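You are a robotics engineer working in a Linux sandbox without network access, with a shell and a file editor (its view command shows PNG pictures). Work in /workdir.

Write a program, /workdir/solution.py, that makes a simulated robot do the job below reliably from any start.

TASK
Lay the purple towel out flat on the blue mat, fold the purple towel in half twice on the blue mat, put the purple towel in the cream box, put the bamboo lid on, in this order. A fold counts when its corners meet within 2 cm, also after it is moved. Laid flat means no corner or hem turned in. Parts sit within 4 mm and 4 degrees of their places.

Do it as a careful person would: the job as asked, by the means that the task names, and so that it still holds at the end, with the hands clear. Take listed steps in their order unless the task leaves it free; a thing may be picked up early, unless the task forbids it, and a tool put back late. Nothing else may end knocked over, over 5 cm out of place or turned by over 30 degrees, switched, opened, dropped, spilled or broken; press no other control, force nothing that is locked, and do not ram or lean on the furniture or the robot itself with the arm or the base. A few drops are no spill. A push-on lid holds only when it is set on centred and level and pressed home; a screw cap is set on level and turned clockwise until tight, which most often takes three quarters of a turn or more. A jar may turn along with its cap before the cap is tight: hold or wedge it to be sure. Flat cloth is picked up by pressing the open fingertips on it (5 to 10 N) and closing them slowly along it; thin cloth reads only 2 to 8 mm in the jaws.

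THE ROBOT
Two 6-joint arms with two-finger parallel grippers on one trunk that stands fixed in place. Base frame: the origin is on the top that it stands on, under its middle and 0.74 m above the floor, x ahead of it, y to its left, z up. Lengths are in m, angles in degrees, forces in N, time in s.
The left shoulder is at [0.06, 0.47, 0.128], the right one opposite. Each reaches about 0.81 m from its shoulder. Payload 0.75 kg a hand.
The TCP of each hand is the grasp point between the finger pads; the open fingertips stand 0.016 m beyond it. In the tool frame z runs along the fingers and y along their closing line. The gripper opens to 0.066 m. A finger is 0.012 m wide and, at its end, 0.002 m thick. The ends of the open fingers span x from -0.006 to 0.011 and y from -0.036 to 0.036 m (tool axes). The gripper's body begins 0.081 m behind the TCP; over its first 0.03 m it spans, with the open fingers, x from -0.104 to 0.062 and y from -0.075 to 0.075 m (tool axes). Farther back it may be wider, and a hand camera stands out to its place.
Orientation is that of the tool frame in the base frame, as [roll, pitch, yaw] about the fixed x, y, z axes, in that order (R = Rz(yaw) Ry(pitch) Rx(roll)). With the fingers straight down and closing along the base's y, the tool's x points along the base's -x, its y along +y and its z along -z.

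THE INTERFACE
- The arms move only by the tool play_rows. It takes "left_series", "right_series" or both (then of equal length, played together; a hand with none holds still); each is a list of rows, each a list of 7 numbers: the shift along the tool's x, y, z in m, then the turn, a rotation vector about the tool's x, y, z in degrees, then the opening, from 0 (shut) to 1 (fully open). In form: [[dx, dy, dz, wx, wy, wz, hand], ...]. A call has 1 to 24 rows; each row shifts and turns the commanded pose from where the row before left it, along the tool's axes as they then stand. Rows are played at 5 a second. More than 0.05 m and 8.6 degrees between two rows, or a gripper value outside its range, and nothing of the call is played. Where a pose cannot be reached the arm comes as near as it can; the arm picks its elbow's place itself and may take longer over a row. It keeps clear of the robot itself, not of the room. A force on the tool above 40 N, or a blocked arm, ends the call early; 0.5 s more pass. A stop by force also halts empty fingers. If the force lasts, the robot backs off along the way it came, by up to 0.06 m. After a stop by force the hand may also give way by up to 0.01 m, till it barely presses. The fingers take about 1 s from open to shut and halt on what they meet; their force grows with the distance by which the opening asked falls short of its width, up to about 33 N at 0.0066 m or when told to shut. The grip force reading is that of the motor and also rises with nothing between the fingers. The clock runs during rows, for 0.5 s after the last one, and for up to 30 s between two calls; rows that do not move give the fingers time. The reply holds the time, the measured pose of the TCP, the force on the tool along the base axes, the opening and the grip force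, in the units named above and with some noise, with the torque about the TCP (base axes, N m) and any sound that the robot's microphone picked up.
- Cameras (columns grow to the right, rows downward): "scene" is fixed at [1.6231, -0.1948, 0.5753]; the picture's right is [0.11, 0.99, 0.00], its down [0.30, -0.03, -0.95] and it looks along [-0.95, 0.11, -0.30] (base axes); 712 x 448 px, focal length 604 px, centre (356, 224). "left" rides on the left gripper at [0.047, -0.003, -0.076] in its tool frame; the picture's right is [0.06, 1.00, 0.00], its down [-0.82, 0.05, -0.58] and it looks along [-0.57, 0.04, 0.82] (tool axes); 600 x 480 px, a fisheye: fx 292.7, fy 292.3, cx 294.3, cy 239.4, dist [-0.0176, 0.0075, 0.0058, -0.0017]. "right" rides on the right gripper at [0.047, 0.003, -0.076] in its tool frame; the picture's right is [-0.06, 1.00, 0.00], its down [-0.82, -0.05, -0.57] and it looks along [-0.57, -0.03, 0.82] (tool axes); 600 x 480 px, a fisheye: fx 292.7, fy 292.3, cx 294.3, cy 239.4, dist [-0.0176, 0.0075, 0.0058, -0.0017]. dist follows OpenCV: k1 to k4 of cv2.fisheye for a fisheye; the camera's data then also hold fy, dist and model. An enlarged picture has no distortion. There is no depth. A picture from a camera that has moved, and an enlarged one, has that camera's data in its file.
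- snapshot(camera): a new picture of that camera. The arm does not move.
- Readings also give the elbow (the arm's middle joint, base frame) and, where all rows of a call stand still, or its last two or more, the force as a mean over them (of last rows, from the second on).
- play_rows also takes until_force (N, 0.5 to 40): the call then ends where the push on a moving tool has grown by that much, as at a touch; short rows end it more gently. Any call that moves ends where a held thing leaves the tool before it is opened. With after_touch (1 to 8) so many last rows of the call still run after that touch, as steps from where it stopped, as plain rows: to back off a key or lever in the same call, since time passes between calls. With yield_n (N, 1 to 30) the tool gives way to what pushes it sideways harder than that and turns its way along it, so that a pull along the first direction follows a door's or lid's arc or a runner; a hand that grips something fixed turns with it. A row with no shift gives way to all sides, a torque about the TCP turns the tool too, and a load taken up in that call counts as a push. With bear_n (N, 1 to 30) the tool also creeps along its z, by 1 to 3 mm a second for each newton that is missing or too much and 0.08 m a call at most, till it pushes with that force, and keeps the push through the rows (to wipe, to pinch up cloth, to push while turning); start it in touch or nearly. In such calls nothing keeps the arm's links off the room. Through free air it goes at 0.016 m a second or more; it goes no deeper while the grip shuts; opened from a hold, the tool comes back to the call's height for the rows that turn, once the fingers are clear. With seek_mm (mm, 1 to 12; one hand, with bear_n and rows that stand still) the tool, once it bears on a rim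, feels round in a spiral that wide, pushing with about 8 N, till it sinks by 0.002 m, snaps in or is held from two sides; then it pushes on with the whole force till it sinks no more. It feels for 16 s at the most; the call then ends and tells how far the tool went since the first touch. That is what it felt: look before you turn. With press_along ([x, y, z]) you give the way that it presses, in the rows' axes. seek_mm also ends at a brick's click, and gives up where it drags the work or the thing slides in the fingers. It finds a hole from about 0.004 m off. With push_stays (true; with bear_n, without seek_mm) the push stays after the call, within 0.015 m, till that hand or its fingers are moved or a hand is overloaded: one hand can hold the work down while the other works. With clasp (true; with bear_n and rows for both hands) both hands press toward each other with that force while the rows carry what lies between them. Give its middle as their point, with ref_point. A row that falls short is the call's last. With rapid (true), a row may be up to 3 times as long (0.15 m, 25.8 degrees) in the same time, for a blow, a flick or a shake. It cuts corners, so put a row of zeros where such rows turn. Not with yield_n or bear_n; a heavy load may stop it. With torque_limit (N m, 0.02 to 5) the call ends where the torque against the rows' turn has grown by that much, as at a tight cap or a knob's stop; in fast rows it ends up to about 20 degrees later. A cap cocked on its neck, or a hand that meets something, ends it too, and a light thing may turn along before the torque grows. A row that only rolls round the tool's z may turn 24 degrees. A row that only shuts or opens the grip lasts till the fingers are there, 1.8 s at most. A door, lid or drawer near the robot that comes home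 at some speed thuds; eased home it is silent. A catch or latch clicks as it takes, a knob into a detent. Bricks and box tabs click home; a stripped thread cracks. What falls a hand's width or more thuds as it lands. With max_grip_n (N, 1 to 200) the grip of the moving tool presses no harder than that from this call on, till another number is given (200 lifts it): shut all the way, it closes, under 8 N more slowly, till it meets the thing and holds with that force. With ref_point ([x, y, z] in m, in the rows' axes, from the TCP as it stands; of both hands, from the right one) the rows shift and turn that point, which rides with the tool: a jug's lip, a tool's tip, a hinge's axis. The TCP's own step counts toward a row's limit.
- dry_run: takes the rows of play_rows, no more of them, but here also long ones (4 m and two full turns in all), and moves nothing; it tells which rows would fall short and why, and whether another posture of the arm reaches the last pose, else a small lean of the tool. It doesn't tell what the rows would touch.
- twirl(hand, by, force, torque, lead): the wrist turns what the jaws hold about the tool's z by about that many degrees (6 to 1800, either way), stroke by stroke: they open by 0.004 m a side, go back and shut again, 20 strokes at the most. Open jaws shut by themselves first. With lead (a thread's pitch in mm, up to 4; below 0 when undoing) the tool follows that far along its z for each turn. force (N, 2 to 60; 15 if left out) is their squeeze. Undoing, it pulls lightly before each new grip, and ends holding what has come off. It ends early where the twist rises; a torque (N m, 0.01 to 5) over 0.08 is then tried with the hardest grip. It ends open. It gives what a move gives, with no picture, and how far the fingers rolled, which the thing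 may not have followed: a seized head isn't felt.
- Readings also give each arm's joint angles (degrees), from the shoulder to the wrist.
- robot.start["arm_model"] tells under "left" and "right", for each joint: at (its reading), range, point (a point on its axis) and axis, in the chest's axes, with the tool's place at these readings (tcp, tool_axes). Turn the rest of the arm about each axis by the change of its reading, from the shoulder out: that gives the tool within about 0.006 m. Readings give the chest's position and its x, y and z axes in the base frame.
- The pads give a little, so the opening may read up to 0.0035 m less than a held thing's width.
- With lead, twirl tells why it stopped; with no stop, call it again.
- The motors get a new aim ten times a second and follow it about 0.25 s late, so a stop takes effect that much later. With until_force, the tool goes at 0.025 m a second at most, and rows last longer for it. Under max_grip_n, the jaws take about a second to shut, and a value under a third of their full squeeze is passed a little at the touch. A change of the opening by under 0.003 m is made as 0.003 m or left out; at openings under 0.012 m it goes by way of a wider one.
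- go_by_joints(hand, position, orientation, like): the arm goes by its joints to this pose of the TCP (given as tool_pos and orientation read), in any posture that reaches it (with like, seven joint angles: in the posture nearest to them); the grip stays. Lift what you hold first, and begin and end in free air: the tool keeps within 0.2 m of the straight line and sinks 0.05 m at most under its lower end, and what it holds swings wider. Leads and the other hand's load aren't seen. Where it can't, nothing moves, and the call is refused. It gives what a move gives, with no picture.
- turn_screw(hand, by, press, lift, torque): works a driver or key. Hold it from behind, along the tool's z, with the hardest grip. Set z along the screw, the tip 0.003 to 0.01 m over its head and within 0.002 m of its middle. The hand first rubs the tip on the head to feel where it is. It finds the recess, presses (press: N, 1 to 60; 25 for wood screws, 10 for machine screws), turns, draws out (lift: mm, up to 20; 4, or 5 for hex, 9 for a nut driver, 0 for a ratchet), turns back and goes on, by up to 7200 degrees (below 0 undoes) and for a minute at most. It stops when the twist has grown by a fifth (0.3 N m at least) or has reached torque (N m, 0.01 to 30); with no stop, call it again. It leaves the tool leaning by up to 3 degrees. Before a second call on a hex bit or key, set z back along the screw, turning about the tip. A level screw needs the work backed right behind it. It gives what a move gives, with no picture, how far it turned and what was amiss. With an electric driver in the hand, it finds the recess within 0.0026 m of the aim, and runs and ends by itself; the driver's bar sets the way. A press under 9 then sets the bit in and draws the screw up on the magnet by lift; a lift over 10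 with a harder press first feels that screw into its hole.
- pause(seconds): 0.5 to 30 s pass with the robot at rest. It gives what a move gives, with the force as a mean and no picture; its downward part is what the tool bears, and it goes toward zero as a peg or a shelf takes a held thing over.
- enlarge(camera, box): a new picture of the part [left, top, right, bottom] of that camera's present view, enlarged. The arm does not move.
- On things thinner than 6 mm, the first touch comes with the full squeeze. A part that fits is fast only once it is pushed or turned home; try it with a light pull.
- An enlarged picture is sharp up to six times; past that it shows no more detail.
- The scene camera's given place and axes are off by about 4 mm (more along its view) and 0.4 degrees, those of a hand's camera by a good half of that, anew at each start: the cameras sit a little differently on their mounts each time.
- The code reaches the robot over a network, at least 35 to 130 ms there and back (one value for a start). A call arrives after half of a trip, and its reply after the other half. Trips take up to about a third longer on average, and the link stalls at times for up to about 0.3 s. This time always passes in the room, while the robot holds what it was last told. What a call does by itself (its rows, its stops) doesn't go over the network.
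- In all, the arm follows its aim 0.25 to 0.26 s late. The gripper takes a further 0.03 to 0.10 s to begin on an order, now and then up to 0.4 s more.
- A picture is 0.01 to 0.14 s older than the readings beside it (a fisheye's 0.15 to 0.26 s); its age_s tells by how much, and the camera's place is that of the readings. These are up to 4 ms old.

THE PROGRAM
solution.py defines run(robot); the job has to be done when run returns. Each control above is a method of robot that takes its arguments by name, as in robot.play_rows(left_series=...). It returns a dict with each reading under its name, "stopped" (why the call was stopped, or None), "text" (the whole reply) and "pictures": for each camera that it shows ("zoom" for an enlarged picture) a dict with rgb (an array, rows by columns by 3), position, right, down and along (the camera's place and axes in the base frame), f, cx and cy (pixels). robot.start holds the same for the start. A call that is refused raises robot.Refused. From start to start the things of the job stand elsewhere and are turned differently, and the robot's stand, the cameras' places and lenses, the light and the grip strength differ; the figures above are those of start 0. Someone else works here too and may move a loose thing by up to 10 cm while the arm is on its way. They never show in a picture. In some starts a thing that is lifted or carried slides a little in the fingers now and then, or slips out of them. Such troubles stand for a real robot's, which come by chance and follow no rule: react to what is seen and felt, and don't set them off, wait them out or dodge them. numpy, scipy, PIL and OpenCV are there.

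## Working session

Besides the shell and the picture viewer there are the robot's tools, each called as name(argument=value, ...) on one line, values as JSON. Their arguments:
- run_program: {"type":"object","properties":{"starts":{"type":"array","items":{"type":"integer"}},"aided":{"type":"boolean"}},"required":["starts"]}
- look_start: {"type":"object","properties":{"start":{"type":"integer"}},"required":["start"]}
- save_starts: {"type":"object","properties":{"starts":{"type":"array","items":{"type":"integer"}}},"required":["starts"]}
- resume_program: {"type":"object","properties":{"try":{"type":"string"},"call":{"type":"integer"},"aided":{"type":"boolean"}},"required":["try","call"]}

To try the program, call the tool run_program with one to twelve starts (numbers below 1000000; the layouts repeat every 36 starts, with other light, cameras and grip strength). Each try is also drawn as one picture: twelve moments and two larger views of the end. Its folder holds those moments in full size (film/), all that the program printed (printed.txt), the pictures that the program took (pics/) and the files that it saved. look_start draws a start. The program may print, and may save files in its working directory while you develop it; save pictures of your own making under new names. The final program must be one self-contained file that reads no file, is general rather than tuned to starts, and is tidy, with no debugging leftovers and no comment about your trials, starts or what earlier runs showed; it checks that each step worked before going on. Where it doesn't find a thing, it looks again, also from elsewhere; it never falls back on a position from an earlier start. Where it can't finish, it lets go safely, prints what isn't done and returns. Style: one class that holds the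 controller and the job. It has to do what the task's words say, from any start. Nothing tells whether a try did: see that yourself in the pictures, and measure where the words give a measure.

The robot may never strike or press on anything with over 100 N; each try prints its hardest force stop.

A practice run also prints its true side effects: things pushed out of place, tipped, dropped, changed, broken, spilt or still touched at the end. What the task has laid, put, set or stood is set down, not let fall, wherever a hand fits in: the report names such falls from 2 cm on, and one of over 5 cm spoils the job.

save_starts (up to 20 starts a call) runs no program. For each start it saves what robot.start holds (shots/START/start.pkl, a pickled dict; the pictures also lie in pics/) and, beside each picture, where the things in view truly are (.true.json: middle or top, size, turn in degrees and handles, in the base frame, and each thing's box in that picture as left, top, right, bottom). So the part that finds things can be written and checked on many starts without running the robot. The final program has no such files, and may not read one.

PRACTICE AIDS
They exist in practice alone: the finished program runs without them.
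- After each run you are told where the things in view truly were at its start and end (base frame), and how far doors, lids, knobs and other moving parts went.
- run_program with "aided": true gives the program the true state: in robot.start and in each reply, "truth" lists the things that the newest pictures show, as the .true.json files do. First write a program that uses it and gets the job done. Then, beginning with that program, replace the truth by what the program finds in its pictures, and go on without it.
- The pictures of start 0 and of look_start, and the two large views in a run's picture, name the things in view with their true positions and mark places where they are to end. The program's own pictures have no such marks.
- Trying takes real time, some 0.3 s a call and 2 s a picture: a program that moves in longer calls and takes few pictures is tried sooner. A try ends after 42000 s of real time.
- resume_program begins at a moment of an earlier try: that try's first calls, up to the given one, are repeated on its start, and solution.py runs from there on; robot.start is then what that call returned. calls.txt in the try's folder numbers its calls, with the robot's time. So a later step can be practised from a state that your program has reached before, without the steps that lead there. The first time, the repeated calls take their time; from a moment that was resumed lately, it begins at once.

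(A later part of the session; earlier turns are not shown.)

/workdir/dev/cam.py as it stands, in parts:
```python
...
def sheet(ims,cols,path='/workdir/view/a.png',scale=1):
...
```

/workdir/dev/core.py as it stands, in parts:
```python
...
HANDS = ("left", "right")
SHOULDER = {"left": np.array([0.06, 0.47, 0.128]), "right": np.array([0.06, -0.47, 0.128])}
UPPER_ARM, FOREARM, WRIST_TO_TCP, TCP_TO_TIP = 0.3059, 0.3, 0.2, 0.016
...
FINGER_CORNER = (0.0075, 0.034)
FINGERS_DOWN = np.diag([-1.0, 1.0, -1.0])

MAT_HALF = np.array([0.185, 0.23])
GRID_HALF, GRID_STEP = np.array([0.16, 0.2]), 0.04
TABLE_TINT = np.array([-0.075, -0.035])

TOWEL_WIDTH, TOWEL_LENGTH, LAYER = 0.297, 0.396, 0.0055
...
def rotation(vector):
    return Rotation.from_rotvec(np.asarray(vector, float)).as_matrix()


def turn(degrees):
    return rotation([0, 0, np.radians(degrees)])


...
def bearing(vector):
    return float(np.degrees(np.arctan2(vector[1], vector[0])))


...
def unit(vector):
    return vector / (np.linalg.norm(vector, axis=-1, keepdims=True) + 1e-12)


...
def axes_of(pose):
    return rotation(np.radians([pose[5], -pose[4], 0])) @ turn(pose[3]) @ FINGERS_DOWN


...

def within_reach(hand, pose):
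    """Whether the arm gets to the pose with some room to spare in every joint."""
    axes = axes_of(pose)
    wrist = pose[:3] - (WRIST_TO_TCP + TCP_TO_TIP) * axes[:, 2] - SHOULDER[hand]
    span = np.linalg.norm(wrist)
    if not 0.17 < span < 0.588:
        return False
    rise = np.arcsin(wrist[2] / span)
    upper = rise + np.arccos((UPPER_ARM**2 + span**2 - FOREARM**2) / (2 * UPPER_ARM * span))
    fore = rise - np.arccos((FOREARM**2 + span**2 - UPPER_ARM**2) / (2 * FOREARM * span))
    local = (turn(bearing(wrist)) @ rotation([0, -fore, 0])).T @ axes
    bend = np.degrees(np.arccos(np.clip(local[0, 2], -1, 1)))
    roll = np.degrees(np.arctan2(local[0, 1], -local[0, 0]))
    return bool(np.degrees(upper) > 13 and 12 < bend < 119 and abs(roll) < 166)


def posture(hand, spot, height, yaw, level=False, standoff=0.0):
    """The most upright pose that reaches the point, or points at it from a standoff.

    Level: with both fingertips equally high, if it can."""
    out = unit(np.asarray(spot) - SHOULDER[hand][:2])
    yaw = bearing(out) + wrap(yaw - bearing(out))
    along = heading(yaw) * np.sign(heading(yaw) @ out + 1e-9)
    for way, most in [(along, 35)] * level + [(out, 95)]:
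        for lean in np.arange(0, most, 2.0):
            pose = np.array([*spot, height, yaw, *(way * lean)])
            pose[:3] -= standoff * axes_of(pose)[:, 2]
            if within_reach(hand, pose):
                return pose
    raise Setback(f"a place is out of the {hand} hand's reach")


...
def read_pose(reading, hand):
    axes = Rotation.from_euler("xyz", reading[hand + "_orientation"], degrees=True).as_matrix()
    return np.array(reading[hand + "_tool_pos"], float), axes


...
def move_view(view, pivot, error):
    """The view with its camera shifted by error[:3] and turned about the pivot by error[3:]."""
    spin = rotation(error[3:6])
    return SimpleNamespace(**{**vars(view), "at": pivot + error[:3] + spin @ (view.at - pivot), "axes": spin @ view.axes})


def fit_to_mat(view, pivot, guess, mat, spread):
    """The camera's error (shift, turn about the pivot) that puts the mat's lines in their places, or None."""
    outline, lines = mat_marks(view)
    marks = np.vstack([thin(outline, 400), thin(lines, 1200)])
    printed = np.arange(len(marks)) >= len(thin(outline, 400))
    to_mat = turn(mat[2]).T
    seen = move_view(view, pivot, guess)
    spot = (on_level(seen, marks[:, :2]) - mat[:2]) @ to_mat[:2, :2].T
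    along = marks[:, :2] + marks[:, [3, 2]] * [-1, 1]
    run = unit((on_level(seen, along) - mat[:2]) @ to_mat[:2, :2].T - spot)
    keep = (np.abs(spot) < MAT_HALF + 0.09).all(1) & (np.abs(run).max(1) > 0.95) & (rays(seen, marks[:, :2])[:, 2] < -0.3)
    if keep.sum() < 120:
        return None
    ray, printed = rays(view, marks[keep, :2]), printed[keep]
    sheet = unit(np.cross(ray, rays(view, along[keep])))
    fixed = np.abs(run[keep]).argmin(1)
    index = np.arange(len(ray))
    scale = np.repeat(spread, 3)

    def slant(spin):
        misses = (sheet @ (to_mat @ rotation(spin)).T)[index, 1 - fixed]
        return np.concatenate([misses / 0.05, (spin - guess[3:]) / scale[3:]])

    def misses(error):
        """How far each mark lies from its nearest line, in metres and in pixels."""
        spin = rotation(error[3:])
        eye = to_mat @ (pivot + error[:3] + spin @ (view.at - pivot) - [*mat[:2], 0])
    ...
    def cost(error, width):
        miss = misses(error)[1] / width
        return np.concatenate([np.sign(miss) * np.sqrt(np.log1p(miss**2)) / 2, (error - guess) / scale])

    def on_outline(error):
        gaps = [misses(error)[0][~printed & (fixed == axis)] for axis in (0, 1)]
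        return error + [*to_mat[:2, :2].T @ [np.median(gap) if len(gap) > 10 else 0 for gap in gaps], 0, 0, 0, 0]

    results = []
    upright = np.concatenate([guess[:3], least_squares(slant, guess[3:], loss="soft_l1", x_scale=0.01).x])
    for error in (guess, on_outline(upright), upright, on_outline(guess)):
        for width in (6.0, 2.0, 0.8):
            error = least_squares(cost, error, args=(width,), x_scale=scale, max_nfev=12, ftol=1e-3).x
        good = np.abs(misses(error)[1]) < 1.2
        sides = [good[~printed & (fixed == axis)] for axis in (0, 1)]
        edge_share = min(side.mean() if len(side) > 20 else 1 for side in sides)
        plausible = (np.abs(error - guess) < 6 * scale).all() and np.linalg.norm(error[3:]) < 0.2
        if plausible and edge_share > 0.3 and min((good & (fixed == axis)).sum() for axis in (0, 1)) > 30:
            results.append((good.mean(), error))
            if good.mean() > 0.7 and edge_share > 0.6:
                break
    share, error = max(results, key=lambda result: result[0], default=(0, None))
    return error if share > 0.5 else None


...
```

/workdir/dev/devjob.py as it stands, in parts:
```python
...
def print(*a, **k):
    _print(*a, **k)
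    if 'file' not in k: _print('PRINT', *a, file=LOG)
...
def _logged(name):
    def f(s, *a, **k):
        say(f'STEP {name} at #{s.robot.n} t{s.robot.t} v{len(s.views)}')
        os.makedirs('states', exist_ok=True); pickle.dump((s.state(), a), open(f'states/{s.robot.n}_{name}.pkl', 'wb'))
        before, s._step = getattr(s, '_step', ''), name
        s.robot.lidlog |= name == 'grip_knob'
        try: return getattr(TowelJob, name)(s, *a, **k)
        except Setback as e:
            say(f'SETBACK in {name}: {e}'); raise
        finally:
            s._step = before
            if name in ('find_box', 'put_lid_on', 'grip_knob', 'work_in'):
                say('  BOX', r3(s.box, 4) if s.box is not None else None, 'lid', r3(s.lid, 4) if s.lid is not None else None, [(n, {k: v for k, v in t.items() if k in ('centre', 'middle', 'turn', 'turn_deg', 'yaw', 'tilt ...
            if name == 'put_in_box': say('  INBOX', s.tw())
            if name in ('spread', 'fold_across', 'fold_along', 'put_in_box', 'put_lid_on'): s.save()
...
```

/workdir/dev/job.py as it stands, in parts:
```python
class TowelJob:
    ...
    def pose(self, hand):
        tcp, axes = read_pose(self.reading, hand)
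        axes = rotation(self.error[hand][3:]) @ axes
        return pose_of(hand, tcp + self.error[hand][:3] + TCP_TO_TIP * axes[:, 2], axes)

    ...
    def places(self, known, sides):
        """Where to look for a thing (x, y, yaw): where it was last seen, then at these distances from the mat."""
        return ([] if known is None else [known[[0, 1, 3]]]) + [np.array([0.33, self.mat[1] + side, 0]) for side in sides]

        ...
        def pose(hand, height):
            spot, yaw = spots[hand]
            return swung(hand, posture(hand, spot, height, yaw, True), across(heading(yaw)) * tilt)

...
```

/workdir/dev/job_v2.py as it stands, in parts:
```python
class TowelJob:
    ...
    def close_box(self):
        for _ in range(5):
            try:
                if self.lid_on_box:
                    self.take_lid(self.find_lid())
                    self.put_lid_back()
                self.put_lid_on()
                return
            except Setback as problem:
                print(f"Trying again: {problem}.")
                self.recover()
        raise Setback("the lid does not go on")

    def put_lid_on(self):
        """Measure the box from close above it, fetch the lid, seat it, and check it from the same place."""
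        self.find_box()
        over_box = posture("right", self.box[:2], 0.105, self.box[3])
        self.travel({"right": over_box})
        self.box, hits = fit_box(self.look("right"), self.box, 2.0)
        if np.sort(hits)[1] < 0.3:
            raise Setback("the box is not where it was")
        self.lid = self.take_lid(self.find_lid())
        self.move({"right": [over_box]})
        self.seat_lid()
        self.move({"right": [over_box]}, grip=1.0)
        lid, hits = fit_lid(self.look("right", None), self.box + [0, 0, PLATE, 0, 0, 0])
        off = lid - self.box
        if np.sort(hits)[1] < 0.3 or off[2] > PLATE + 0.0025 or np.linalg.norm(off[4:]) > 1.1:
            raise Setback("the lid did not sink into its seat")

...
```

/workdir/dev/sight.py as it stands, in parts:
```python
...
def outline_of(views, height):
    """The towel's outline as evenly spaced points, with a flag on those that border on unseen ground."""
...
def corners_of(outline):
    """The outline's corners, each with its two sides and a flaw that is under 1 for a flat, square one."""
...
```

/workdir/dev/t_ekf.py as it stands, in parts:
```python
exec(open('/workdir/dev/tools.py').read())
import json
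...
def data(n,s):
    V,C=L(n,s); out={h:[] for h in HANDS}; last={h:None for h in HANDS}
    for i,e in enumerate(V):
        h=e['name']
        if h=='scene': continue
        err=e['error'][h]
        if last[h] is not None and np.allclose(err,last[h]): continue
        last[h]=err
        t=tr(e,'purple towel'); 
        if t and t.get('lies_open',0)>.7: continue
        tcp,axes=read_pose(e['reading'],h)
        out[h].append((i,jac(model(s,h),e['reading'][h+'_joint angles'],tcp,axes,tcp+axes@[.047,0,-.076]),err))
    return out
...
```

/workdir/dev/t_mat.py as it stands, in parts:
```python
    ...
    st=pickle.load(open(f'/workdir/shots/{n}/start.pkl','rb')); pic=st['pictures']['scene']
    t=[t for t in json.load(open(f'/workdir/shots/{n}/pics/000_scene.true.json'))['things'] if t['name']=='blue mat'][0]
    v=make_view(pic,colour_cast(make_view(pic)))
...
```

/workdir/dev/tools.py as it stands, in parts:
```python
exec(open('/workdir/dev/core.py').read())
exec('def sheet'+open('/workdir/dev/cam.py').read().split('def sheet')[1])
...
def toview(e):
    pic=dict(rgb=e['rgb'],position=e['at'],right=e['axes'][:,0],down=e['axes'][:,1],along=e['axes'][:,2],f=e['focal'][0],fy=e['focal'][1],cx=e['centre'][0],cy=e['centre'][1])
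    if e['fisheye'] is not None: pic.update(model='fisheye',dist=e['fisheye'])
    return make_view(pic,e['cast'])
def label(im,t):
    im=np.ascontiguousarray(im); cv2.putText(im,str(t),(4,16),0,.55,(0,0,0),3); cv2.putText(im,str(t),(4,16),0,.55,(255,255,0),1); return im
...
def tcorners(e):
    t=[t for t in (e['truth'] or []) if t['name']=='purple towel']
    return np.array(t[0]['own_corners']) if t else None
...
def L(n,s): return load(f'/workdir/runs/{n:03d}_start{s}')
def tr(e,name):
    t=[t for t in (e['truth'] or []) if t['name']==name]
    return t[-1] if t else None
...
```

```bash
cd /workdir; cp dev/core.py dev/core_v2.py; cp dev/sight.py dev/sight_v2.py; python - <<'E'
s=open('dev/core.py').read()
a=s.index("def within_reach(hand, pose):"); b=s.index("def posture(")
s=s[:a]+'''def skeleton(hand, tcp, axes):
    """The arm's six joints with its tool at this pose: a point of each one's axis, and the axes."""
    shoulder, wrist = SHOULDER[hand], tcp - WRIST_TO_TCP * axes[:, 2]
    span = np.clip(np.linalg.norm(wrist - shoulder), 0.05, UPPER_ARM + FOREARM - 1e-4)
    hinge = unit(np.cross([0, 0, 1], wrist - shoulder))
    lift = np.arccos((UPPER_ARM**2 + span**2 - FOREARM**2) / (2 * UPPER_ARM * span))
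    elbow = shoulder + UPPER_ARM * rotation(-lift * hinge) @ unit(wrist - shoulder)
    forearm = unit(wrist - elbow)
    return (np.array([shoulder, shoulder, elbow, wrist, wrist, wrist]),
            np.array([[0, 0, 1], hinge, hinge, forearm, unit(np.cross(forearm, axes[:, 2])), axes[:, 2]]))


def error_model(hand, tcp, axes):
    """The tool's shift and turn per unit of offset in each joint and of shift in the arm's foot."""
    points, spins = skeleton(hand, tcp, axes)
    return np.hstack([np.hstack([np.cross(spins, tcp - points), spins]).T, np.eye(6, 3)])


def within_reach(hand, pose):
    """Whether the arm gets to the pose with some room to spare in every joint."""
    axes = axes_of(pose)
    points, spins = skeleton(hand, pose[:3] - TCP_TO_TIP * axes[:, 2], axes)
    forearm = spins[3] @ axes
    span, rise = np.linalg.norm(points[3] - points[0]), (points[2, 2] - points[0, 2]) / UPPER_ARM
    bend, roll = np.degrees(np.arccos(np.clip(forearm[2], -1, 1))), bearing(forearm[:2] * [-1, 1])
    return bool(0.17 < span < 0.588 and rise > 0.225 and 12 < bend < 119 and abs(roll) < 166)


'''+s[b:]
def rep(a,b,n=1):
    global s
    assert s.count(a)==n,(a,s.count(a))
    s=s.replace(a,b)
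rep('''def fit_to_mat(view, pivot, guess, mat, spread):
    """The camera's error (shift, turn about the pivot) that puts the mat's lines in their places, or None."""''',
'''def fit_to_mat(view, pivot, guess, variance, mat):
    """The camera's error (shift, turn about the pivot) that puts the mat's lines in their places.

    Gives it with its covariance, or None. The guess and its covariance weigh in."""''')
rep("    scale = np.repeat(spread, 3)\n","    scale, whiten = np.sqrt(np.diag(variance)), np.linalg.inv(np.linalg.cholesky(variance))\n")
rep("np.sign(miss) * np.sqrt(np.log1p(miss**2)) / 2, (error - guess) / scale])","np.sign(miss) * np.sqrt(np.log1p(miss**2) * min(MARKS / len(miss), 0.25)), whiten @ (error - guess)])")
rep("""            error = least_squares(cost, error, args=(width,), x_scale=scale, max_nfev=12, ftol=1e-3).x
""","""            fit = least_squares(cost, error, args=(width,), x_scale=scale, max_nfev=12, ftol=1e-3)
            error = fit.x
""")
rep("plausible = (np.abs(error - guess) < 6 * scale).all() and np.linalg.norm(error[3:]) < 0.2","plausible = np.linalg.norm(whiten @ (error - guess)) < 7")
rep("results.append((good.mean(), error))","results.append((good.mean(), (error, np.linalg.inv(fit.jac.T @ fit.jac))))")
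rep("""    share, error = max(results, key=lambda result: result[0], default=(0, None))
    return error if share > 0.5 else None""","""    share, best = max(results, key=lambda result: result[0], default=(0, None))
    return best if share > 0.5 else None""")
rep("FINGERS_DOWN = np.diag([-1.0, 1.0, -1.0])\n","""FINGERS_DOWN = np.diag([-1.0, 1.0, -1.0])
OFFSET_SPREAD = np.array([0.015, 0.012, 0.012, 0.05, 0.03, 0.05, 0.01, 0.01, 0.003])
PLAY_SPREAD = np.repeat([0.0012, 0.004], 3)
MARKS = 100
""")
open('dev/core.py','w').write(s)
E
cat > dev/t_ekf2.py <<'E'
exec(open('/workdir/dev/tools.py').read())
def old_reach(hand, pose):
    axes = axes_of(pose)
    wrist = pose[:3] - (WRIST_TO_TCP + TCP_TO_TIP) * axes[:, 2] - SHOULDER[hand]
    span = np.linalg.norm(wrist)
    if not 0.17 < span < 0.588: return False
    rise = np.arcsin(wrist[2] / span)
    upper = rise + np.arccos((UPPER_ARM**2 + span**2 - FOREARM**2) / (2 * UPPER_ARM * span))
    fore = rise - np.arccos((FOREARM**2 + span**2 - UPPER_ARM**2) / (2 * FOREARM * span))
    local = (turn(bearing(wrist)) @ rotation([0, -fore, 0])).T @ axes
    bend = np.degrees(np.arccos(np.clip(local[0, 2], -1, 1)))
    roll = np.degrees(np.arctan2(local[0, 1], -local[0, 0]))
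    return bool(np.degrees(upper) > 13 and 12 < bend < 119 and abs(roll) < 166)
if len(sys.argv)>1: MARKS=float(sys.argv[1])
def raw(e):
    v=toview(e); h=e['name']; tcp,axes=read_pose(e['reading'],h); err=e['error'][h]
    R=rotation(err[3:]).T; v.at=tcp+R@(v.at-tcp-err[:3]); v.axes=R@v.axes
    return v,tcp,axes
def cerr(v,e,off):
    o=outline_of([v],LAYER); c=tcorners(e)
    if o is None: return []
    out=[]
    for k in corners_of(o):
        if k.flaw<1:
            d=k.at-off-c[:,:2]; i=np.linalg.norm(d,axis=1).argmin()
            if np.linalg.norm(d[i])<.04 and c[i,2]<.0065: out.append(np.r_[d[i]-0.004*k.inward, d[i]@k.inward])
    return out
old=[];new=[];n=0;ok=0;oldok=0
for run,ss in ((14,(24,25,27,28)),(12,(18,19,20,21))):
  for s in ss:
    V,C=L(run,s); mat=V[-1]['mat']; off=mat[:2]-np.array(tr(V[0],'blue mat')['top'][:2])
    th={h:np.zeros(9) for h in HANDS}; P={h:np.diag(OFFSET_SPREAD**2) for h in HANDS}
    for i,e in enumerate(V):
        h=e['name']
        if h=='scene' or e['step'] in ('put_lid_on','take_lid','grip_knob','seat_lid'): continue
        v,tcp,axes=raw(e); J=error_model(h,tcp,axes); g=J@th[h]; Cv=J@P[h]@J.T+np.diag(PLAY_SPREAD**2)
        f=fit_to_mat(v,tcp,g,Cv,mat); err=g; n+=1
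        if f is not None:
            ok+=1; err,Cp=f; K=P[h]@J.T@np.linalg.inv(Cv); th[h]=th[h]+K@(err-g); P[h]=P[h]-K@(Cv-Cp)@K.T
        t=tr(e,'purple towel')
        if t and t.get('lies_open',0)>.9 and e['step']=='survey':
            a=cerr(toview(e),e,off); b=cerr(move_view(v,tcp,err),e,off); old+=a; new+=b
            if len(sys.argv)<2: print(run,s,i,h,f is not None,((err-g)*np.repeat([1000,57.3],3)).round(1),'old',(np.linalg.norm(np.reshape(a,(-1,3))[:,:2],axis=1)*1000).round(),'new',(np.linalg.norm(np.reshape(b,(-1,3))[:,:2],axis=1)*1000).round())
for nm,a in (('old',old),('new',new)):
    a=np.array(a); d=np.linalg.norm(a[:,:2],axis=1)*1000; print(nm,len(d),np.percentile(d,[50,90,98,100]).round(1),'inward',np.median(a[:,2])*1000)
print(ok,n)
rng=np.random.default_rng(0); bad=0
for _ in range(3000):
    p=np.r_[rng.uniform([.1,-.3,0],[.6,.7,.5]),rng.uniform(-180,180),rng.uniform(-50,50,2)]
    bad+=old_reach('left',p)!=within_reach('left',p)
print('reach mismatch',bad)
E
time python dev/t_ekf2.py
```

```text
14 24 35 left True [-0.5  0.1 -1.1  0.1 -0.1 -0.1] old [21. 11.] new [3. 3.]
14 24 36 right True [-0.5  0.8 -0.3 -0.2 -0.  -0.1] old [2.] new [2.]
14 24 37 left True [ 0.1  0.3 -1.   0.1 -0.1 -0.2] old [] new []
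14 24 38 left True [-1.2  0.7 -1.1  0.2  0.2 -0.1] old [3. 1.] new [1. 2.]
14 24 42 left True [-0.3  0.4  0.3  0.1  0.  -0.1] old [3. 4.] new [1. 4.]
14 24 43 right True [-0.1  0.6 -0.5 -0.1 -0.  -0.1] old [5. 7. 9.] new [2. 2. 2.]
14 24 44 left True [-0.5  0.6 -1.1  0.3  0.2 -0.1] old [2. 3. 2.] new [1. 4. 3.]
14 24 48 left True [-0.4  0.6  0.1  0.1 -0.  -0. ] old [3. 4.] new [2. 5.]
14 24 49 right True [-0.   0.5 -0.5 -0.1 -0.  -0.1] old [5. 5. 9.] new [1. 2. 1.]
14 24 50 left True [-0.3  0.5 -0.8  0.2  0.2 -0.1] old [1. 5. 2.] new [1. 5. 2.]
14 25 38 left True [-0.5 -0.  -0.4  0.1 -0.1 -0.1] old [8. 5. 6.] new [2. 4. 6.]
14 25 39 right True [-0.1  0.7 -0.1 -0.  -0.1  0. ] old [1. 3. 6.] new [1. 3. 7.]
14 25 43 left True [-0.1  0.2 -0.1  0.  -0.1  0.1] old [6. 6. 3.] new [1. 5. 3.]
14 25 44 right True [-0.   1.1 -0.3 -0.1 -0.1 -0. ] old [10.  8.  3.] new [2. 3. 3.]
14 25 48 left True [-0.4  0.   0.1  0.1 -0.1  0. ] old [12.  5.  4.] new [2. 6. 4.]
14 25 49 right True [-0.1  1.4 -0.5 -0.1 -0.1 -0. ] old [15. 14. 29.] new [2. 2. 3.]
14 27 14 left True [-0.7 -1.3 -0.6  0.1 -0.1 -0. ] old [2. 3.] new [3. 3.]
14 27 15 right True [ 0.3  0.7  0.1 -0.1 -0.3 -0. ] old [2. 2. 1.] new [2. 2. 0.]
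14 27 19 left True [-0.8 -1.2 -0.3  0.2 -0.1 -0.1] old [1. 5.] new [2. 5.]
14 27 20 right True [-0.1  0.5  0.2 -0.1 -0.2  0. ] old [1. 3.] new [1. 3.]
14 27 24 left True [-0.6 -1.1 -0.1  0.1 -0.  -0. ] old [5. 3.] new [6. 3.]
14 27 25 right True [-0.1  0.3 -0.1 -0.1 -0.2 -0. ] old [2. 2. 4.] new [3. 2. 4.]
14 28 20 left True [-0.6  0.2 -0.6  0.2 -0.  -0.1] old [1. 4.] new [4. 4.]
14 28 21 right True [ 0.7  0.4 -0.3 -0.1 -0.1 -0. ] old [3.] new [3.]
14 28 25 left True [-0.5 -0.1 -0.5  0.2 -0.1 -0. ] old [6.] new [6.]
14 28 26 right True [ 0.8 -0.1 -0.2 -0.1 -0.1 -0. ] old [3.] new [3.]
12 18 20 left True [ 0.3 -0.2 -2.5  0.1 -0.1  0. ] old [3. 4. 3.] new [3. 4. 3.]
12 18 21 left True [ 0.3  1.1 -1.4 -0.1 -0.2  0.1] old [2. 5.] new [2. 5.]
12 18 22 left True [-0.2 -0.6 -1.7  0.  -0.1  0. ] old [3.] new [4.]
12 19 15 left True [ 0.2 -0.7 -1.6 -0.1 -0.1  0.1] old [3. 4.] new [3. 5.]
12 19 16 left True [ 0.3 -0.4 -1.2 -0.1 -0.2 -0. ] old [2. 5.] new [2. 5.]
12 19 17 left True [-0.2  1.3 -2.  -0.1 -0.1 -0. ] old [4.] new [2.]
12 19 21 left True [ 0.5 -0.3 -1.  -0.1 -0.1 -0. ] old [2. 4.] new [2. 4.]
12 19 22 left True [-0.3 -0.8 -1.  -0.3  0.   0.1] old [3.] new [3.]
12 19 23 left True [ 0.6  0.5 -1.  -0.1 -0.2 -0.1] old [2.] new [2.]
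12 19 27 left True [ 0.5 -0.7 -0.6 -0.1 -0.2 -0.1] old [3. 3.] new [3. 4.]
12 19 28 left True [ 0.2  0.3 -0.4 -0.  -0.1  0. ] old [4. 7.] new [4. 7.]
12 19 29 left True [ 0.5  0.6 -1.1 -0.1 -0.1 -0. ] old [3.] new [3.]
12 19 33 left True [ 0.5 -0.3 -0.6 -0.  -0.1  0.1] old [4. 5.] new [4. 4.]
12 19 34 left True [ 0.1  0.1 -0.6 -0.  -0.1  0. ] old [4. 8.] new [4. 8.]
12 19 35 left True [ 0.3  0.7 -1.4 -0.1 -0.1 -0.1] old [2.] new [3.]
12 19 48 left True [ 0.3 -0.3 -0.2 -0.  -0.1  0.1] old [4. 5.] new [4. 5.]
12 19 49 left True [ 0.2 -0.  -0.3 -0.  -0.1  0. ] old [4. 5.] new [4. 5.]
12 19 50 left True [ 0.   0.5 -0.8 -0.1 -0.1 -0. ] old [4.] new [4.]
12 19 54 left True [ 0.2 -0.3  0.1 -0.  -0.1  0.1] old [4. 5.] new [4. 5.]
12 19 55 left True [ 0.2  0.1 -0.1 -0.1 -0.1  0. ] old [3. 6.] new [3. 6.]
12 19 56 left True [ 0.1  0.5 -0.7 -0.1 -0.1 -0.1] old [3.] new [3.]
12 19 60 left True [ 0.3 -0.5 -0.4 -0.  -0.1  0.1] old [3. 5.] new [4. 5.]
12 19 61 left True [ 0.   0.1 -0.3 -0.  -0.1 -0. ] old [3. 7.] new [3. 7.]
12 19 62 left True [ 0.4  0.5 -0.9 -0.1 -0.1 -0. ] old [3.] new [3.]
12 19 112 left True [ 0.1 -0.2 -0.6  0.  -0.1  0. ] old [4. 5.] new [4. 5.]
12 19 113 left True [ 0.1 -0.  -0.2 -0.  -0.1 -0. ] old [4. 4.] new [5. 4.]
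12 19 114 left True [ 0.   0.5 -0.9 -0.1 -0.1 -0.1] old [3.] new [3.]
12 19 118 left True [ 0.1 -0.2 -0.7  0.  -0.   0. ] old [5. 3.] new [5. 4.]
12 19 119 left True [ 0.  -0.  -0.3 -0.  -0.1 -0. ] old [5. 5.] new [5. 5.]
12 19 120 left True [ 0.3  0.5 -1.1 -0.  -0.1 -0.1] old [5.] new [5.]
12 19 123 left True [-0.1 -0.3 -1.   0.  -0.1  0. ] old [4.] new [6.]
12 19 124 left True [ 0.2  0.1  0.1  0.1 -0.1 -0.1] old [2.] new [3.]
12 19 125 left True [ 0.  -0.2 -0.5 -0.1 -0.1 -0. ] old [3. 5.] new [3. 5.]
12 20 15 left True [ 0.3 -0.1 -2.5  0.1 -0.2 -0.1] old [1. 2.] new [1. 2.]
12 20 16 left True [ 0.8  0.  -1.   0.1 -0.1 -0. ] old [4. 4.] new [4. 5.]
12 20 30 left True [ 0.5 -0.2 -1.2  0.1 -0.1 -0. ] old [ 1.  3. 33.] new [ 1.  3. 33.]
12 20 31 left True [ 0.4 -0.1 -0.7  0.  -0.1 -0. ] old [4. 7.] new [4. 7.]
12 20 47 left True [-0.3  0.1 -1.   0.1 -0.1 -0.1] old [3.] new [3.]
12 20 48 left True [ 0.2  0.2 -0.6  0.1 -0.  -0. ] old [2. 3.] new [2. 3.]
12 20 52 left True [-0.4 -0.  -0.6  0.1 -0.1 -0.1] old [2.] new [2.]
12 20 53 left True [ 0.4  0.2 -0.4  0.1 -0.1 -0.1] old [3.] new [3.]
12 20 54 left True [ 0.6 -0.8 -0.7 -0.1 -0.1 -0. ] old [3. 5.] new [3. 5.]
12 20 109 left True [-0.4 -0.1 -0.8 -0.  -0.1 -0. ] old [4. 4.] new [4. 5.]
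12 20 110 left True [ 0.3 -0.1 -0.6  0.   0.  -0. ] old [3. 3.] new [3. 3.]
12 20 111 left True [-1.1  1.  -1.3  0.2  0.2 -0.2] old [3.] new [3.]
12 20 115 left True [-0.3 -0.1 -0.7  0.  -0.1 -0. ] old [3. 4.] new [3. 3.]
12 20 116 left True [ 0.2 -0.1  0.4  0.  -0.1 -0.1] old [3.] new [3.]
12 20 117 left True [ 0.5 -0.5 -0.9 -0.1 -0.1  0. ] old [2. 5.] new [2. 4.]
12 21 15 left True [ 0.5  0.3 -2.   0.2  0.  -0.1] old [] new []
12 21 16 left True [ 0.6  0.3 -1.5  0.1 -0.  -0. ] old [4. 5.] new [4. 5.]
12 21 20 left True [ 0.3  0.4 -1.5  0.1 -0.  -0.1] old [18.  4.] new [18.  4.]
12 21 21 left True [ 0.4 -0.1 -1.2  0.1 -0.1  0. ] old [5. 7.] new [5. 7.]
12 21 25 left True [-0.2  0.1 -1.4  0.1 -0.1 -0.1] old [1. 2.] new [1. 3.]
12 21 26 left True [ 0.4  0.1 -1.5  0.  -0.1  0.2] old [4. 6.] new [4. 6.]
old 148 [ 3.7  7.1 17.9 33.3] inward 1.332965817852709
new 148 [ 3.4  5.5  7.5 33. ] inward 1.446824363032763
458 466
reach mismatch 0
real	1m9.160s
user	0m57.921s
sys	0m11.824s
```

```bash
cd /workdir; cat > dev/t_fold.py <<'E'
exec(open('/workdir/dev/tools.py').read())
def steps(n,s):
    out=[]
    for l in open(f'/workdir/runs/{n:03d}_start{s}/log.txt'):
        m=re.match(r'STEP (\w+) at #(\d+)',l)
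        if m: out.append((m.group(1),int(m.group(2))))
    return out
def corners(c):
    t=[t for t in (c[2].get('truth') or []) if t['name']=='purple towel']
    return np.array(t[0]['own_corners']) if t else None
def tip(c,h):
    tcp,ax=read_pose(c[2],h); return tcp+ax[:,2]*TCP_TO_TIP
def trace(n,s,name):
    V,C=L(n,s); S=steps(n,s)
    for k,(nm,a) in enumerate(S):
        if nm!=name: continue
        b=next((x for m,x in S[k+1:] if m in ('survey','put_lid_on','recover')),len(C))
        print('--',n,s,name,a)
        for i in range(a,b):
            c=C[i]
            if c[0]!='play_rows': continue
            hs=[h for h in HANDS if h+'_series' in c[1]]; P=corners(c)
            print(i+1,*[f"{h[0]}{(tip(c,h)*1000).round().astype(int).tolist()} o{c[2][h+'_opening']*1000:.1f}" for h in hs],None if P is None else (P*1000).round().astype(int).tolist())
if __name__=='__main__':
    for n,s in ((14,27),(14,28),(12,20),(12,21)): trace(n,s,sys.argv[1])
E
python dev/t_fold.py fold_across; python dev/t_fold.py fold_along
```

```text
-- 14 27 fold_across 93
94 l[487, 356, 65] o45.8 r[502, -12, 68] o46.1 [[519, -22, 3], [502, 377, 4], [211, 360, 12], [224, -29, 3]]
98 l[490, 357, 9] o45.8 r[508, -8, 19] o46.1 [[520, -21, 3], [502, 377, 4], [211, 360, 12], [224, -29, 3]]
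99 l[491, 356, 3] o4.5 r[509, 2, 16] o4.5 [[508, -10, 4], [492, 372, 5], [227, 366, 12], [241, -31, 3]]
100 l[483, 358, 29] o4.2 r[503, -4, 26] o4.2 [[502, -17, 13], [484, 374, 31], [227, 366, 12], [241, -31, 3]]
101 l[358, 346, 75] o4.2 r[373, -10, 79] o4.2 [[377, -23, 82], [360, 363, 77], [227, 366, 12], [241, -31, 4]]
105 l[301, 344, 55] o4.2 r[319, -16, 55] o3.8 [[320, -24, 65], [303, 359, 58], [227, 366, 12], [241, -31, 4]]
106 l[257, 342, 24] o4.2 r[274, -18, 21] o3.8 [[273, -23, 32], [260, 356, 29], [227, 366, 12], [240, -31, 4]]
107 l[256, 342, 24] o26.2 r[275, -19, 22] o25.9 [[268, -25, 28], [242, 348, 42], [227, 365, 12], [240, -31, 4]]
108 l[235, 345, 59] o26.2 r[255, -23, 57] o25.9 [[258, -26, 22], [230, 354, 15], [227, 366, 12], [240, -31, 4]]
-- 14 28 fold_across 96
97 l[490, 250, 76] o45.8 r[489, -101, 73] o45.8 [[507, -128, 3], [505, 265, 4], [210, 267, 9], [211, -129, 8]]
101 l[488, 249, 12] o45.8 r[492, -104, 6] o45.8 [[507, -128, 3], [505, 265, 4], [210, 267, 9], [211, -129, 8]]
102 l[489, 247, 4] o4.2 r[494, -103, 2] o4.2 [[495, -125, 3], [492, 262, 4], [226, 267, 9], [229, -130, 8]]
103 l[484, 250, 29] o3.8 r[494, -105, 35] o4.2 [[495, -127, 36], [486, 265, 29], [226, 266, 9], [230, -130, 8]]
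104 l[356, 245, 76] o3.8 r[362, -112, 60] o4.2 [[362, -136, 61], [360, 259, 76], [226, 266, 9], [230, -130, 8]]
108 l[301, 250, 55] o3.8 r[312, -109, 53] o3.8 [[314, -137, 52], [302, 257, 59], [226, 266, 9], [230, -130, 8]]
109 l[257, 248, 24] o3.8 r[266, -109, 27] o3.8 [[269, -139, 26], [255, 252, 28], [226, 266, 9], [229, -130, 8]]
110 l[254, 250, 19] o3.8 r[264, -111, 20] o3.8 [[269, -141, 20], [252, 254, 23], [226, 266, 9], [229, -130, 8]]
111 l[254, 250, 19] o26.9 r[264, -111, 20] o25.9 [[252, -138, 38], [234, 246, 41], [226, 266, 9], [229, -130, 8]]
112 l[231, 254, 51] o26.9 r[243, -118, 48] o25.9 [[239, -142, 16], [221, 253, 18], [225, 266, 8], [229, -130, 8]]
-- 12 20 fold_across 178
179 l[492, 254, 69] o46.1 r[494, -116, 62] o46.1 [[512, -130, 3], [506, 267, 4], [210, 263, 13], [214, -129, 5]]
182 l[495, 252, 7] o46.1 r[504, -115, 11] o46.1 [[512, -130, 3], [506, 267, 4], [210, 263, 13], [214, -129, 5]]
183 l[494, 251, 3] o3.8 r[504, -110, 5] o3.8 [[507, -123, 3], [495, 263, 3], [229, 266, 12], [234, -133, 5]]
184 l[489, 254, 24] o3.8 r[496, -114, 21] o3.8 [[499, -128, 18], [490, 266, 24], [229, 266, 12], [234, -133, 5]]
185 l[361, 252, 73] o3.8 r[364, -112, 77] o3.8 [[368, -124, 77], [360, 264, 73], [229, 266, 12], [234, -133, 5]]
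188 l[305, 253, 53] o3.8 r[315, -117, 50] o3.8 [[314, -122, 56], [300, 264, 53], [229, 266, 12], [234, -133, 5]]
189 l[263, 253, 24] o3.8 r[271, -121, 20] o3.8 [[266, -122, 25], [256, 265, 23], [229, 266, 12], [233, -133, 5]]
190 l[263, 253, 24] o26.9 r[271, -121, 20] o26.9 [[265, -115, 45], [238, 260, 37], [229, 266, 12], [234, -133, 5]]
191 l[241, 258, 56] o26.9 r[251, -126, 55] o26.9 [[233, -124, 20], [228, 265, 17], [228, 266, 9], [234, -133, 5]]
-- 12 20 fold_across 392
393 l[498, 250, 65] o45.8 r[494, -120, 67] o45.8 [[504, -133, 3], [511, 262, 4], [213, 268, 4], [207, -131, 4]]
396 l[499, 249, 10] o45.8 r[494, -116, 10] o45.8 [[504, -133, 3], [511, 262, 4], [213, 268, 4], [207, -131, 4]]
397 l[499, 246, 3] o4.5 r[491, -109, 4] o4.2 [[494, -125, 4], [500, 257, 3], [233, 270, 4], [223, -129, 4]]
398 l[494, 249, 27] o4.2 r[491, -118, 30] o4.2 [[494, -133, 31], [494, 260, 27], [232, 270, 4], [224, -129, 4]]
399 l[363, 247, 74] o4.2 r[360, -114, 71] o4.2 [[364, -126, 75], [362, 257, 74], [232, 269, 4], [224, -130, 4]]
402 l[311, 257, 53] o4.2 r[305, -118, 51] o3.8 [[303, -123, 60], [307, 267, 53], [232, 269, 4], [224, -130, 4]]
403 l[269, 257, 25] o4.2 r[260, -118, 25] o3.8 [[255, -119, 33], [262, 267, 24], [232, 269, 4], [224, -130, 4]]
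404 l[265, 258, 20] o3.8 r[260, -119, 18] o3.8 [[254, -120, 27], [259, 269, 19], [232, 269, 4], [224, -130, 4]]
405 l[264, 258, 19] o26.9 r[259, -119, 18] o25.9 [[245, -116, 46], [240, 267, 31], [232, 269, 4], [224, -130, 4]]
406 l[243, 265, 53] o26.9 r[239, -121, 48] o25.9 [[220, -121, 17], [232, 270, 16], [232, 269, 4], [224, -130, 4]]
-- 12 21 fold_across 80
81 l[489, 321, 66] o45.9 r[493, -30, 71] o45.9 [[507, -51, 3], [507, 339, 3], [210, 344, 4], [212, -55, 3]]
84 l[494, 322, 3] o46.2 r[491, -28, 7] o45.9 [[507, -51, 3], [507, 339, 3], [210, 344, 4], [212, -55, 3]]
85 l[495, 322, 3] o3.9 r[494, -18, 6] o3.9 [[496, -40, 3], [496, 339, 3], [229, 348, 4], [229, -51, 3]]
86 l[489, 324, 21] o3.9 r[488, -27, 14] o3.9 [[490, -49, 11], [489, 340, 21], [228, 348, 4], [228, -50, 3]]
87 l[362, 324, 69] o3.9 r[360, -29, 70] o3.9 [[362, -51, 72], [362, 340, 69], [228, 348, 4], [227, -50, 3]]
90 l[302, 327, 47] o3.9 r[304, -27, 52] o3.9 [[307, -49, 55], [299, 345, 48], [228, 348, 4], [227, -50, 3]]
91 l[255, 330, 17] o3.9 r[261, -24, 29] o3.9 [[265, -47, 31], [251, 349, 18], [226, 348, 4], [227, -50, 3]]
92 l[253, 333, 12] o3.9 r[261, -25, 21] o3.9 [[265, -48, 24], [249, 352, 14], [223, 348, 4], [227, -50, 3]]
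93 l[254, 334, 12] o26.3 r[261, -27, 19] o26.9 [[248, -40, 40], [229, 346, 32], [218, 348, 4], [227, -50, 3]]
94 l[233, 340, 47] o26.9 r[245, -35, 44] o26.9 [[233, -46, 17], [220, 348, 16], [217, 349, 4], [227, -49, 3]]
-- 14 27 fold_along 114
115 l[288, 351, 66] o46.1 [[258, -26, 22], [230, 354, 15], [227, 366, 12], [240, -31, 4]]
118 l[293, 358, 18] o46.1 [[258, -26, 22], [230, 354, 15], [227, 366, 12], [240, -31, 4]]
119 l[297, 354, 6] o6.7 [[256, -11, 22], [252, 360, 40], [251, 370, 33], [237, -16, 4]]
120 l[287, 361, 47] o5.4 [[255, 2, 22], [238, 360, 78], [237, 371, 73], [236, -4, 4]]
121 l[287, 363, 48] o5.4 [[254, 4, 22], [238, 361, 77], [237, 372, 72], [236, -1, 4]]
122 l[292, 168, 127] o5.4 [[254, 4, 22], [242, 152, 149], [245, 176, 151], [236, -1, 4]]
125 l[299, 64, 48] o5.4 [[254, 4, 22], [249, 44, 68], [254, 72, 75], [236, -1, 3]]
126 l[298, 38, 31] o5.4 [[252, 4, 21], [247, 20, 53], [254, 44, 59], [236, -3, 3]]
127 l[298, 37, 30] o26.2 [[250, 4, 20], [242, 15, 44], [244, 22, 50], [236, -3, 3]]
128 l[299, 20, 77] o26.2 [[247, 3, 10], [237, 4, 13], [235, 10, 18], [235, -3, 4]]
-- 14 28 fold_along 118
119 l[286, 253, 69] o45.8 [[239, -142, 16], [221, 253, 18], [225, 266, 8], [229, -130, 8]]
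122 l[284, 259, 20] o45.8 [[239, -142, 16], [221, 253, 18], [225, 266, 8], [229, -130, 8]]
123 l[284, 256, 7] o5.9 [[237, -123, 16], [237, 261, 41], [244, 272, 20], [227, -113, 9]]
124 l[281, 260, 50] o5.3 [[235, -112, 16], [239, 249, 87], [241, 270, 69], [225, -103, 9]]
125 l[281, 270, 51] o5.3 [[232, -101, 16], [239, 257, 87], [241, 278, 70], [223, -93, 9]]
126 l[289, 64, 139] o5.3 [[232, -101, 16], [240, 40, 163], [253, 72, 158], [223, -92, 9]]
129 l[294, -30, 50] o5.3 [[232, -101, 16], [244, -57, 73], [254, -26, 71], [223, -92, 9]]
130 l[292, -56, 30] o5.3 [[230, -105, 15], [242, -86, 53], [251, -55, 52], [221, -96, 9]]
131 l[293, -57, 30] o26.2 [[230, -106, 14], [238, -95, 45], [239, -83, 49], [221, -97, 9]]
132 l[294, -66, 61] o26.2 [[228, -106, 9], [232, -108, 14], [235, -100, 22], [221, -98, 6]]
-- 12 20 fold_along 196
197 l[291, 264, 68] o45.8 [[233, -124, 20], [228, 265, 17], [228, 266, 9], [234, -133, 5]]
199 l[289, 258, 13] o45.8 [[233, -124, 20], [228, 265, 17], [228, 266, 9], [234, -133, 5]]
200 l[290, 253, 4] o8.0 [[230, -108, 19], [239, 274, 32], [238, 279, 6], [230, -117, 5]]
201 l[283, 264, 42] o6.4 [[228, -91, 19], [226, 270, 75], [229, 286, 50], [228, -100, 5]]
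202 l[299, 60, 134] o6.4 [[228, -90, 19], [239, 51, 166], [249, 85, 145], [228, -100, 5]]
204 l[291, -31, 50] o6.4 [[228, -90, 19], [230, -42, 80], [238, -9, 63], [228, -100, 5]]
205 l[291, -52, 32] o6.4 [[226, -91, 16], [232, -71, 62], [237, -36, 49], [228, -100, 5]]
206 l[291, -52, 31] o26.2 [[226, -91, 16], [232, -83, 53], [232, -73, 51], [228, -100, 5]]
207 l[292, -67, 63] o26.2 [[225, -91, 9], [229, -102, 15], [228, -89, 20], [228, -100, 5]]
-- 12 20 fold_along 411
412 l[296, 264, 70] o45.8 [[220, -121, 17], [232, 270, 16], [232, 269, 4], [224, -130, 4]]
414 l[298, 259, 9] o45.8 [[220, -121, 17], [232, 270, 16], [232, 269, 4], [224, -130, 4]]
415 l[299, 255, 4] o9.9 [[219, -108, 17], [246, 279, 25], [249, 273, 6], [223, -116, 4]]
416 l[291, 266, 37] o9.3 [[220, -101, 17], [230, 281, 50], [235, 279, 33], [224, -110, 4]]
417 l[294, 60, 129] o9.3 [[220, -101, 17], [230, 69, 147], [238, 68, 135], [225, -109, 4]]
419 l[289, -44, 51] o9.3 [[220, -101, 17], [225, -40, 72], [232, -38, 59], [225, -109, 4]]
420 l[285, -65, 32] o9.0 [[219, -101, 14], [221, -67, 54], [228, -64, 42], [225, -109, 4]]
421 l[285, -66, 26] o9.0 [[218, -101, 12], [221, -71, 50], [228, -67, 38], [225, -109, 4]]
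422 l[284, -64, 23] o9.0 [[218, -101, 11], [220, -71, 47], [227, -66, 36], [225, -109, 4]]
423 l[284, -64, 21] o25.9 [[218, -101, 11], [218, -95, 35], [228, -78, 32], [225, -109, 4]]
424 l[287, -71, 67] o26.2 [[218, -101, 9], [216, -103, 17], [225, -82, 27], [225, -109, 4]]
-- 12 21 fold_along 99
100 l[290, 337, 64] o45.9 [[233, -46, 17], [220, 348, 16], [217, 349, 4], [227, -49, 3]]
102 l[284, 338, 17] o45.9 [[233, -46, 17], [220, 348, 16], [217, 349, 4], [227, -49, 3]]
103 l[285, 335, 4] o6.2 [[233, -30, 17], [230, 355, 28], [232, 357, 20], [226, -34, 3]]
104 l[282, 341, 45] o4.5 [[232, -18, 17], [225, 362, 61], [226, 359, 54], [226, -22, 3]]
105 l[287, 140, 129] o4.5 [[232, -18, 17], [225, 148, 154], [226, 142, 143], [226, -22, 3]]
107 l[289, 34, 50] o4.5 [[232, -18, 17], [228, 39, 77], [229, 34, 65], [226, -22, 3]]
108 l[291, 16, 28] o4.5 [[231, -18, 16], [230, 17, 55], [231, 12, 43], [226, -22, 3]]
109 l[292, 14, 28] o26.6 [[231, -18, 14], [229, -19, 39], [225, -2, 25], [226, -22, 3]]
110 l[293, -2, 76] o26.6 [[230, -18, 9], [229, -30, 17], [223, -3, 20], [226, -22, 3]]
```

```bash
cd /workdir; python dev/t_fold.py put_in_box; ls runs; python - <<'E'
exec(open('/workdir/dev/tools.py').read())
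ims=[]
for n,s in ((14,27),(14,28),(12,20),(12,21)):
    V,C=L(n,s)
    for i,e in enumerate(V):
        if e['name']!='scene' and e['step'] in ('fold_across','fold_along') and s in (27,28):
            ims.append(label(cv2.resize(e['rgb'],(400,320)),f"{s} {i} {e['name']} {e['step']}"))
sheet(ims,3)
E
```

```text
-- 14 27 put_in_box 137
138 l[305, 420, 244] o65.9 r[295, -170, 312] o65.9 [[247, 3, 10], [237, 4, 13], [235, 10, 18], [235, -3, 4]]
142 r[289, 27, 70] o65.9 [[247, 3, 10], [237, 4, 13], [235, 10, 18], [235, -3, 4]]
145 r[296, 24, 39] o65.9 [[247, 3, 10], [237, 4, 13], [235, 10, 18], [235, -3, 4]]
146 r[299, 31, 18] o8.6 [[266, 14, 14], [252, 4, 15], [245, 9, 33], [237, -5, 3]]
147 r[292, 19, 41] o8.0 [[259, 3, 43], [245, -6, 46], [238, 7, 65], [226, -20, 4]]
148 r[292, 88, 255] o7.7 [[257, 78, 247], [240, 71, 247], [231, 85, 268], [271, -16, 47]]
149 r[393, -178, 188] o7.4 [[389, -133, 188], [388, -124, 203], [405, -124, 217], [377, -141, 8]]
152 r[321, -165, 95] o7.4 [[317, -121, 94], [315, -111, 109], [326, -110, 120], [376, -143, 8]]
155 r[293, -156, 51] o7.4 [[290, -110, 51], [278, -106, 59], [284, -103, 75], [375, -144, 8]]
156 r[292, -157, 48] o26.2 [[280, -109, 53], [272, -106, 62], [281, -101, 68], [376, -144, 8]]
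157 r[286, -159, 97] o26.2 [[266, -102, 8], [254, -98, 9], [254, -96, 16], [375, -144, 8]]
158 l[298, 422, 248] o65.9 r[297, -161, 324] o65.9 [[265, -102, 8], [254, -98, 9], [253, -96, 15], [375, -144, 8]]
-- 12 20 put_in_box 212
213 l[302, 422, 250] o65.9 r[309, -312, 306] o65.9 [[225, -91, 9], [229, -102, 15], [228, -89, 20], [228, -100, 5]]
216 r[289, -73, 72] o65.9 [[225, -91, 9], [229, -102, 15], [228, -89, 20], [228, -100, 5]]
218 r[292, -79, 28] o65.9 [[225, -91, 9], [229, -102, 15], [228, -89, 20], [228, -100, 5]]
219 r[293, -67, 9] o12.5 [[238, -96, 9], [247, -101, 11], [236, -87, 43], [253, -100, 4]]
220 r[289, -88, 40] o12.2 [[236, -118, 46], [245, -122, 48], [232, -100, 82], [254, -123, 38]]
221 r[415, -299, 275] o11.2 [[400, -233, 291], [399, -239, 295], [428, -240, 319], [377, -258, 278]]
223 r[272, -298, 42] o11.2 [[255, -230, 59], [254, -235, 63], [286, -235, 88], [235, -254, 49]]
224 r[271, -298, 40] o26.2 [[246, -234, 54], [242, -243, 67], [271, -235, 83], [238, -244, 48]]
225 r[263, -300, 92] o26.2 [[257, -234, 97], [247, -244, 115], [266, -237, 118], [220, -232, 50]]
226 l[300, 423, 249] o65.9 r[308, -307, 314] o65.9 [[223, -224, 41], [203, -241, 62], [214, -238, 61], [218, -230, 36]]
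-- 12 21 put_in_box 113
114 l[294, 419, 249] o65.5 r[314, -200, 311] o65.8 [[230, -18, 9], [229, -30, 17], [223, -3, 20], [226, -22, 3]]
117 r[288, 4, 66] o65.8 [[230, -18, 9], [229, -30, 17], [223, -3, 20], [226, -22, 3]]
119 r[290, 6, 30] o65.8 [[230, -18, 9], [230, -30, 16], [223, -3, 20], [226, -22, 3]]
120 r[292, 19, 12] o12.6 [[242, -14, 33], [246, -23, 37], [229, 3, 46], [244, -23, 19]]
121 r[283, -5, 32] o12.0 [[231, -33, 54], [235, -42, 59], [218, -12, 66], [234, -44, 42]]
122 r[428, -186, 278] o11.2 [[419, -127, 300], [409, -129, 305], [452, -122, 310], [394, -134, 289]]
124 r[285, -188, 37] o11.2 [[275, -132, 62], [266, -134, 68], [300, -124, 69], [253, -140, 54]]
125 r[284, -188, 34] o26.3 [[265, -136, 64], [261, -139, 74], [285, -124, 66], [247, -138, 51]]
126 r[277, -192, 83] o26.3 [[261, -136, 106], [256, -137, 115], [290, -124, 109], [247, -136, 92]]
127 l[300, 420, 251] o65.5 r[318, -195, 316] o66.1 [[220, -130, 35], [220, -138, 53], [231, -124, 33], [220, -120, 22]]
003_start0
004_start0
004_start3
004_start5
005_start0
005_start1
005_start2
005_start3
005_start4
005_start5
005_start6
005_start9
006_start0
006_start1
006_start2
006_start3
006_start4
006_start5
007_start0
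007_start1
007_start2
007_start3
008_start0
008_start1
008_start2
008_start3
008_start4
008_start5
009_start5
010_start5
011_start10
011_start11
011_start12
011_start13
011_start14
011_start15
011_start16
011_start17
012_start18
012_start19
012_start20
012_start21
013_start10
013_start13
013_start15
013_start16
013_start18
013_start21
013_start22
013_start23
014_start24
014_start25
014_start26
014_start27
014_start28
014_start29
```

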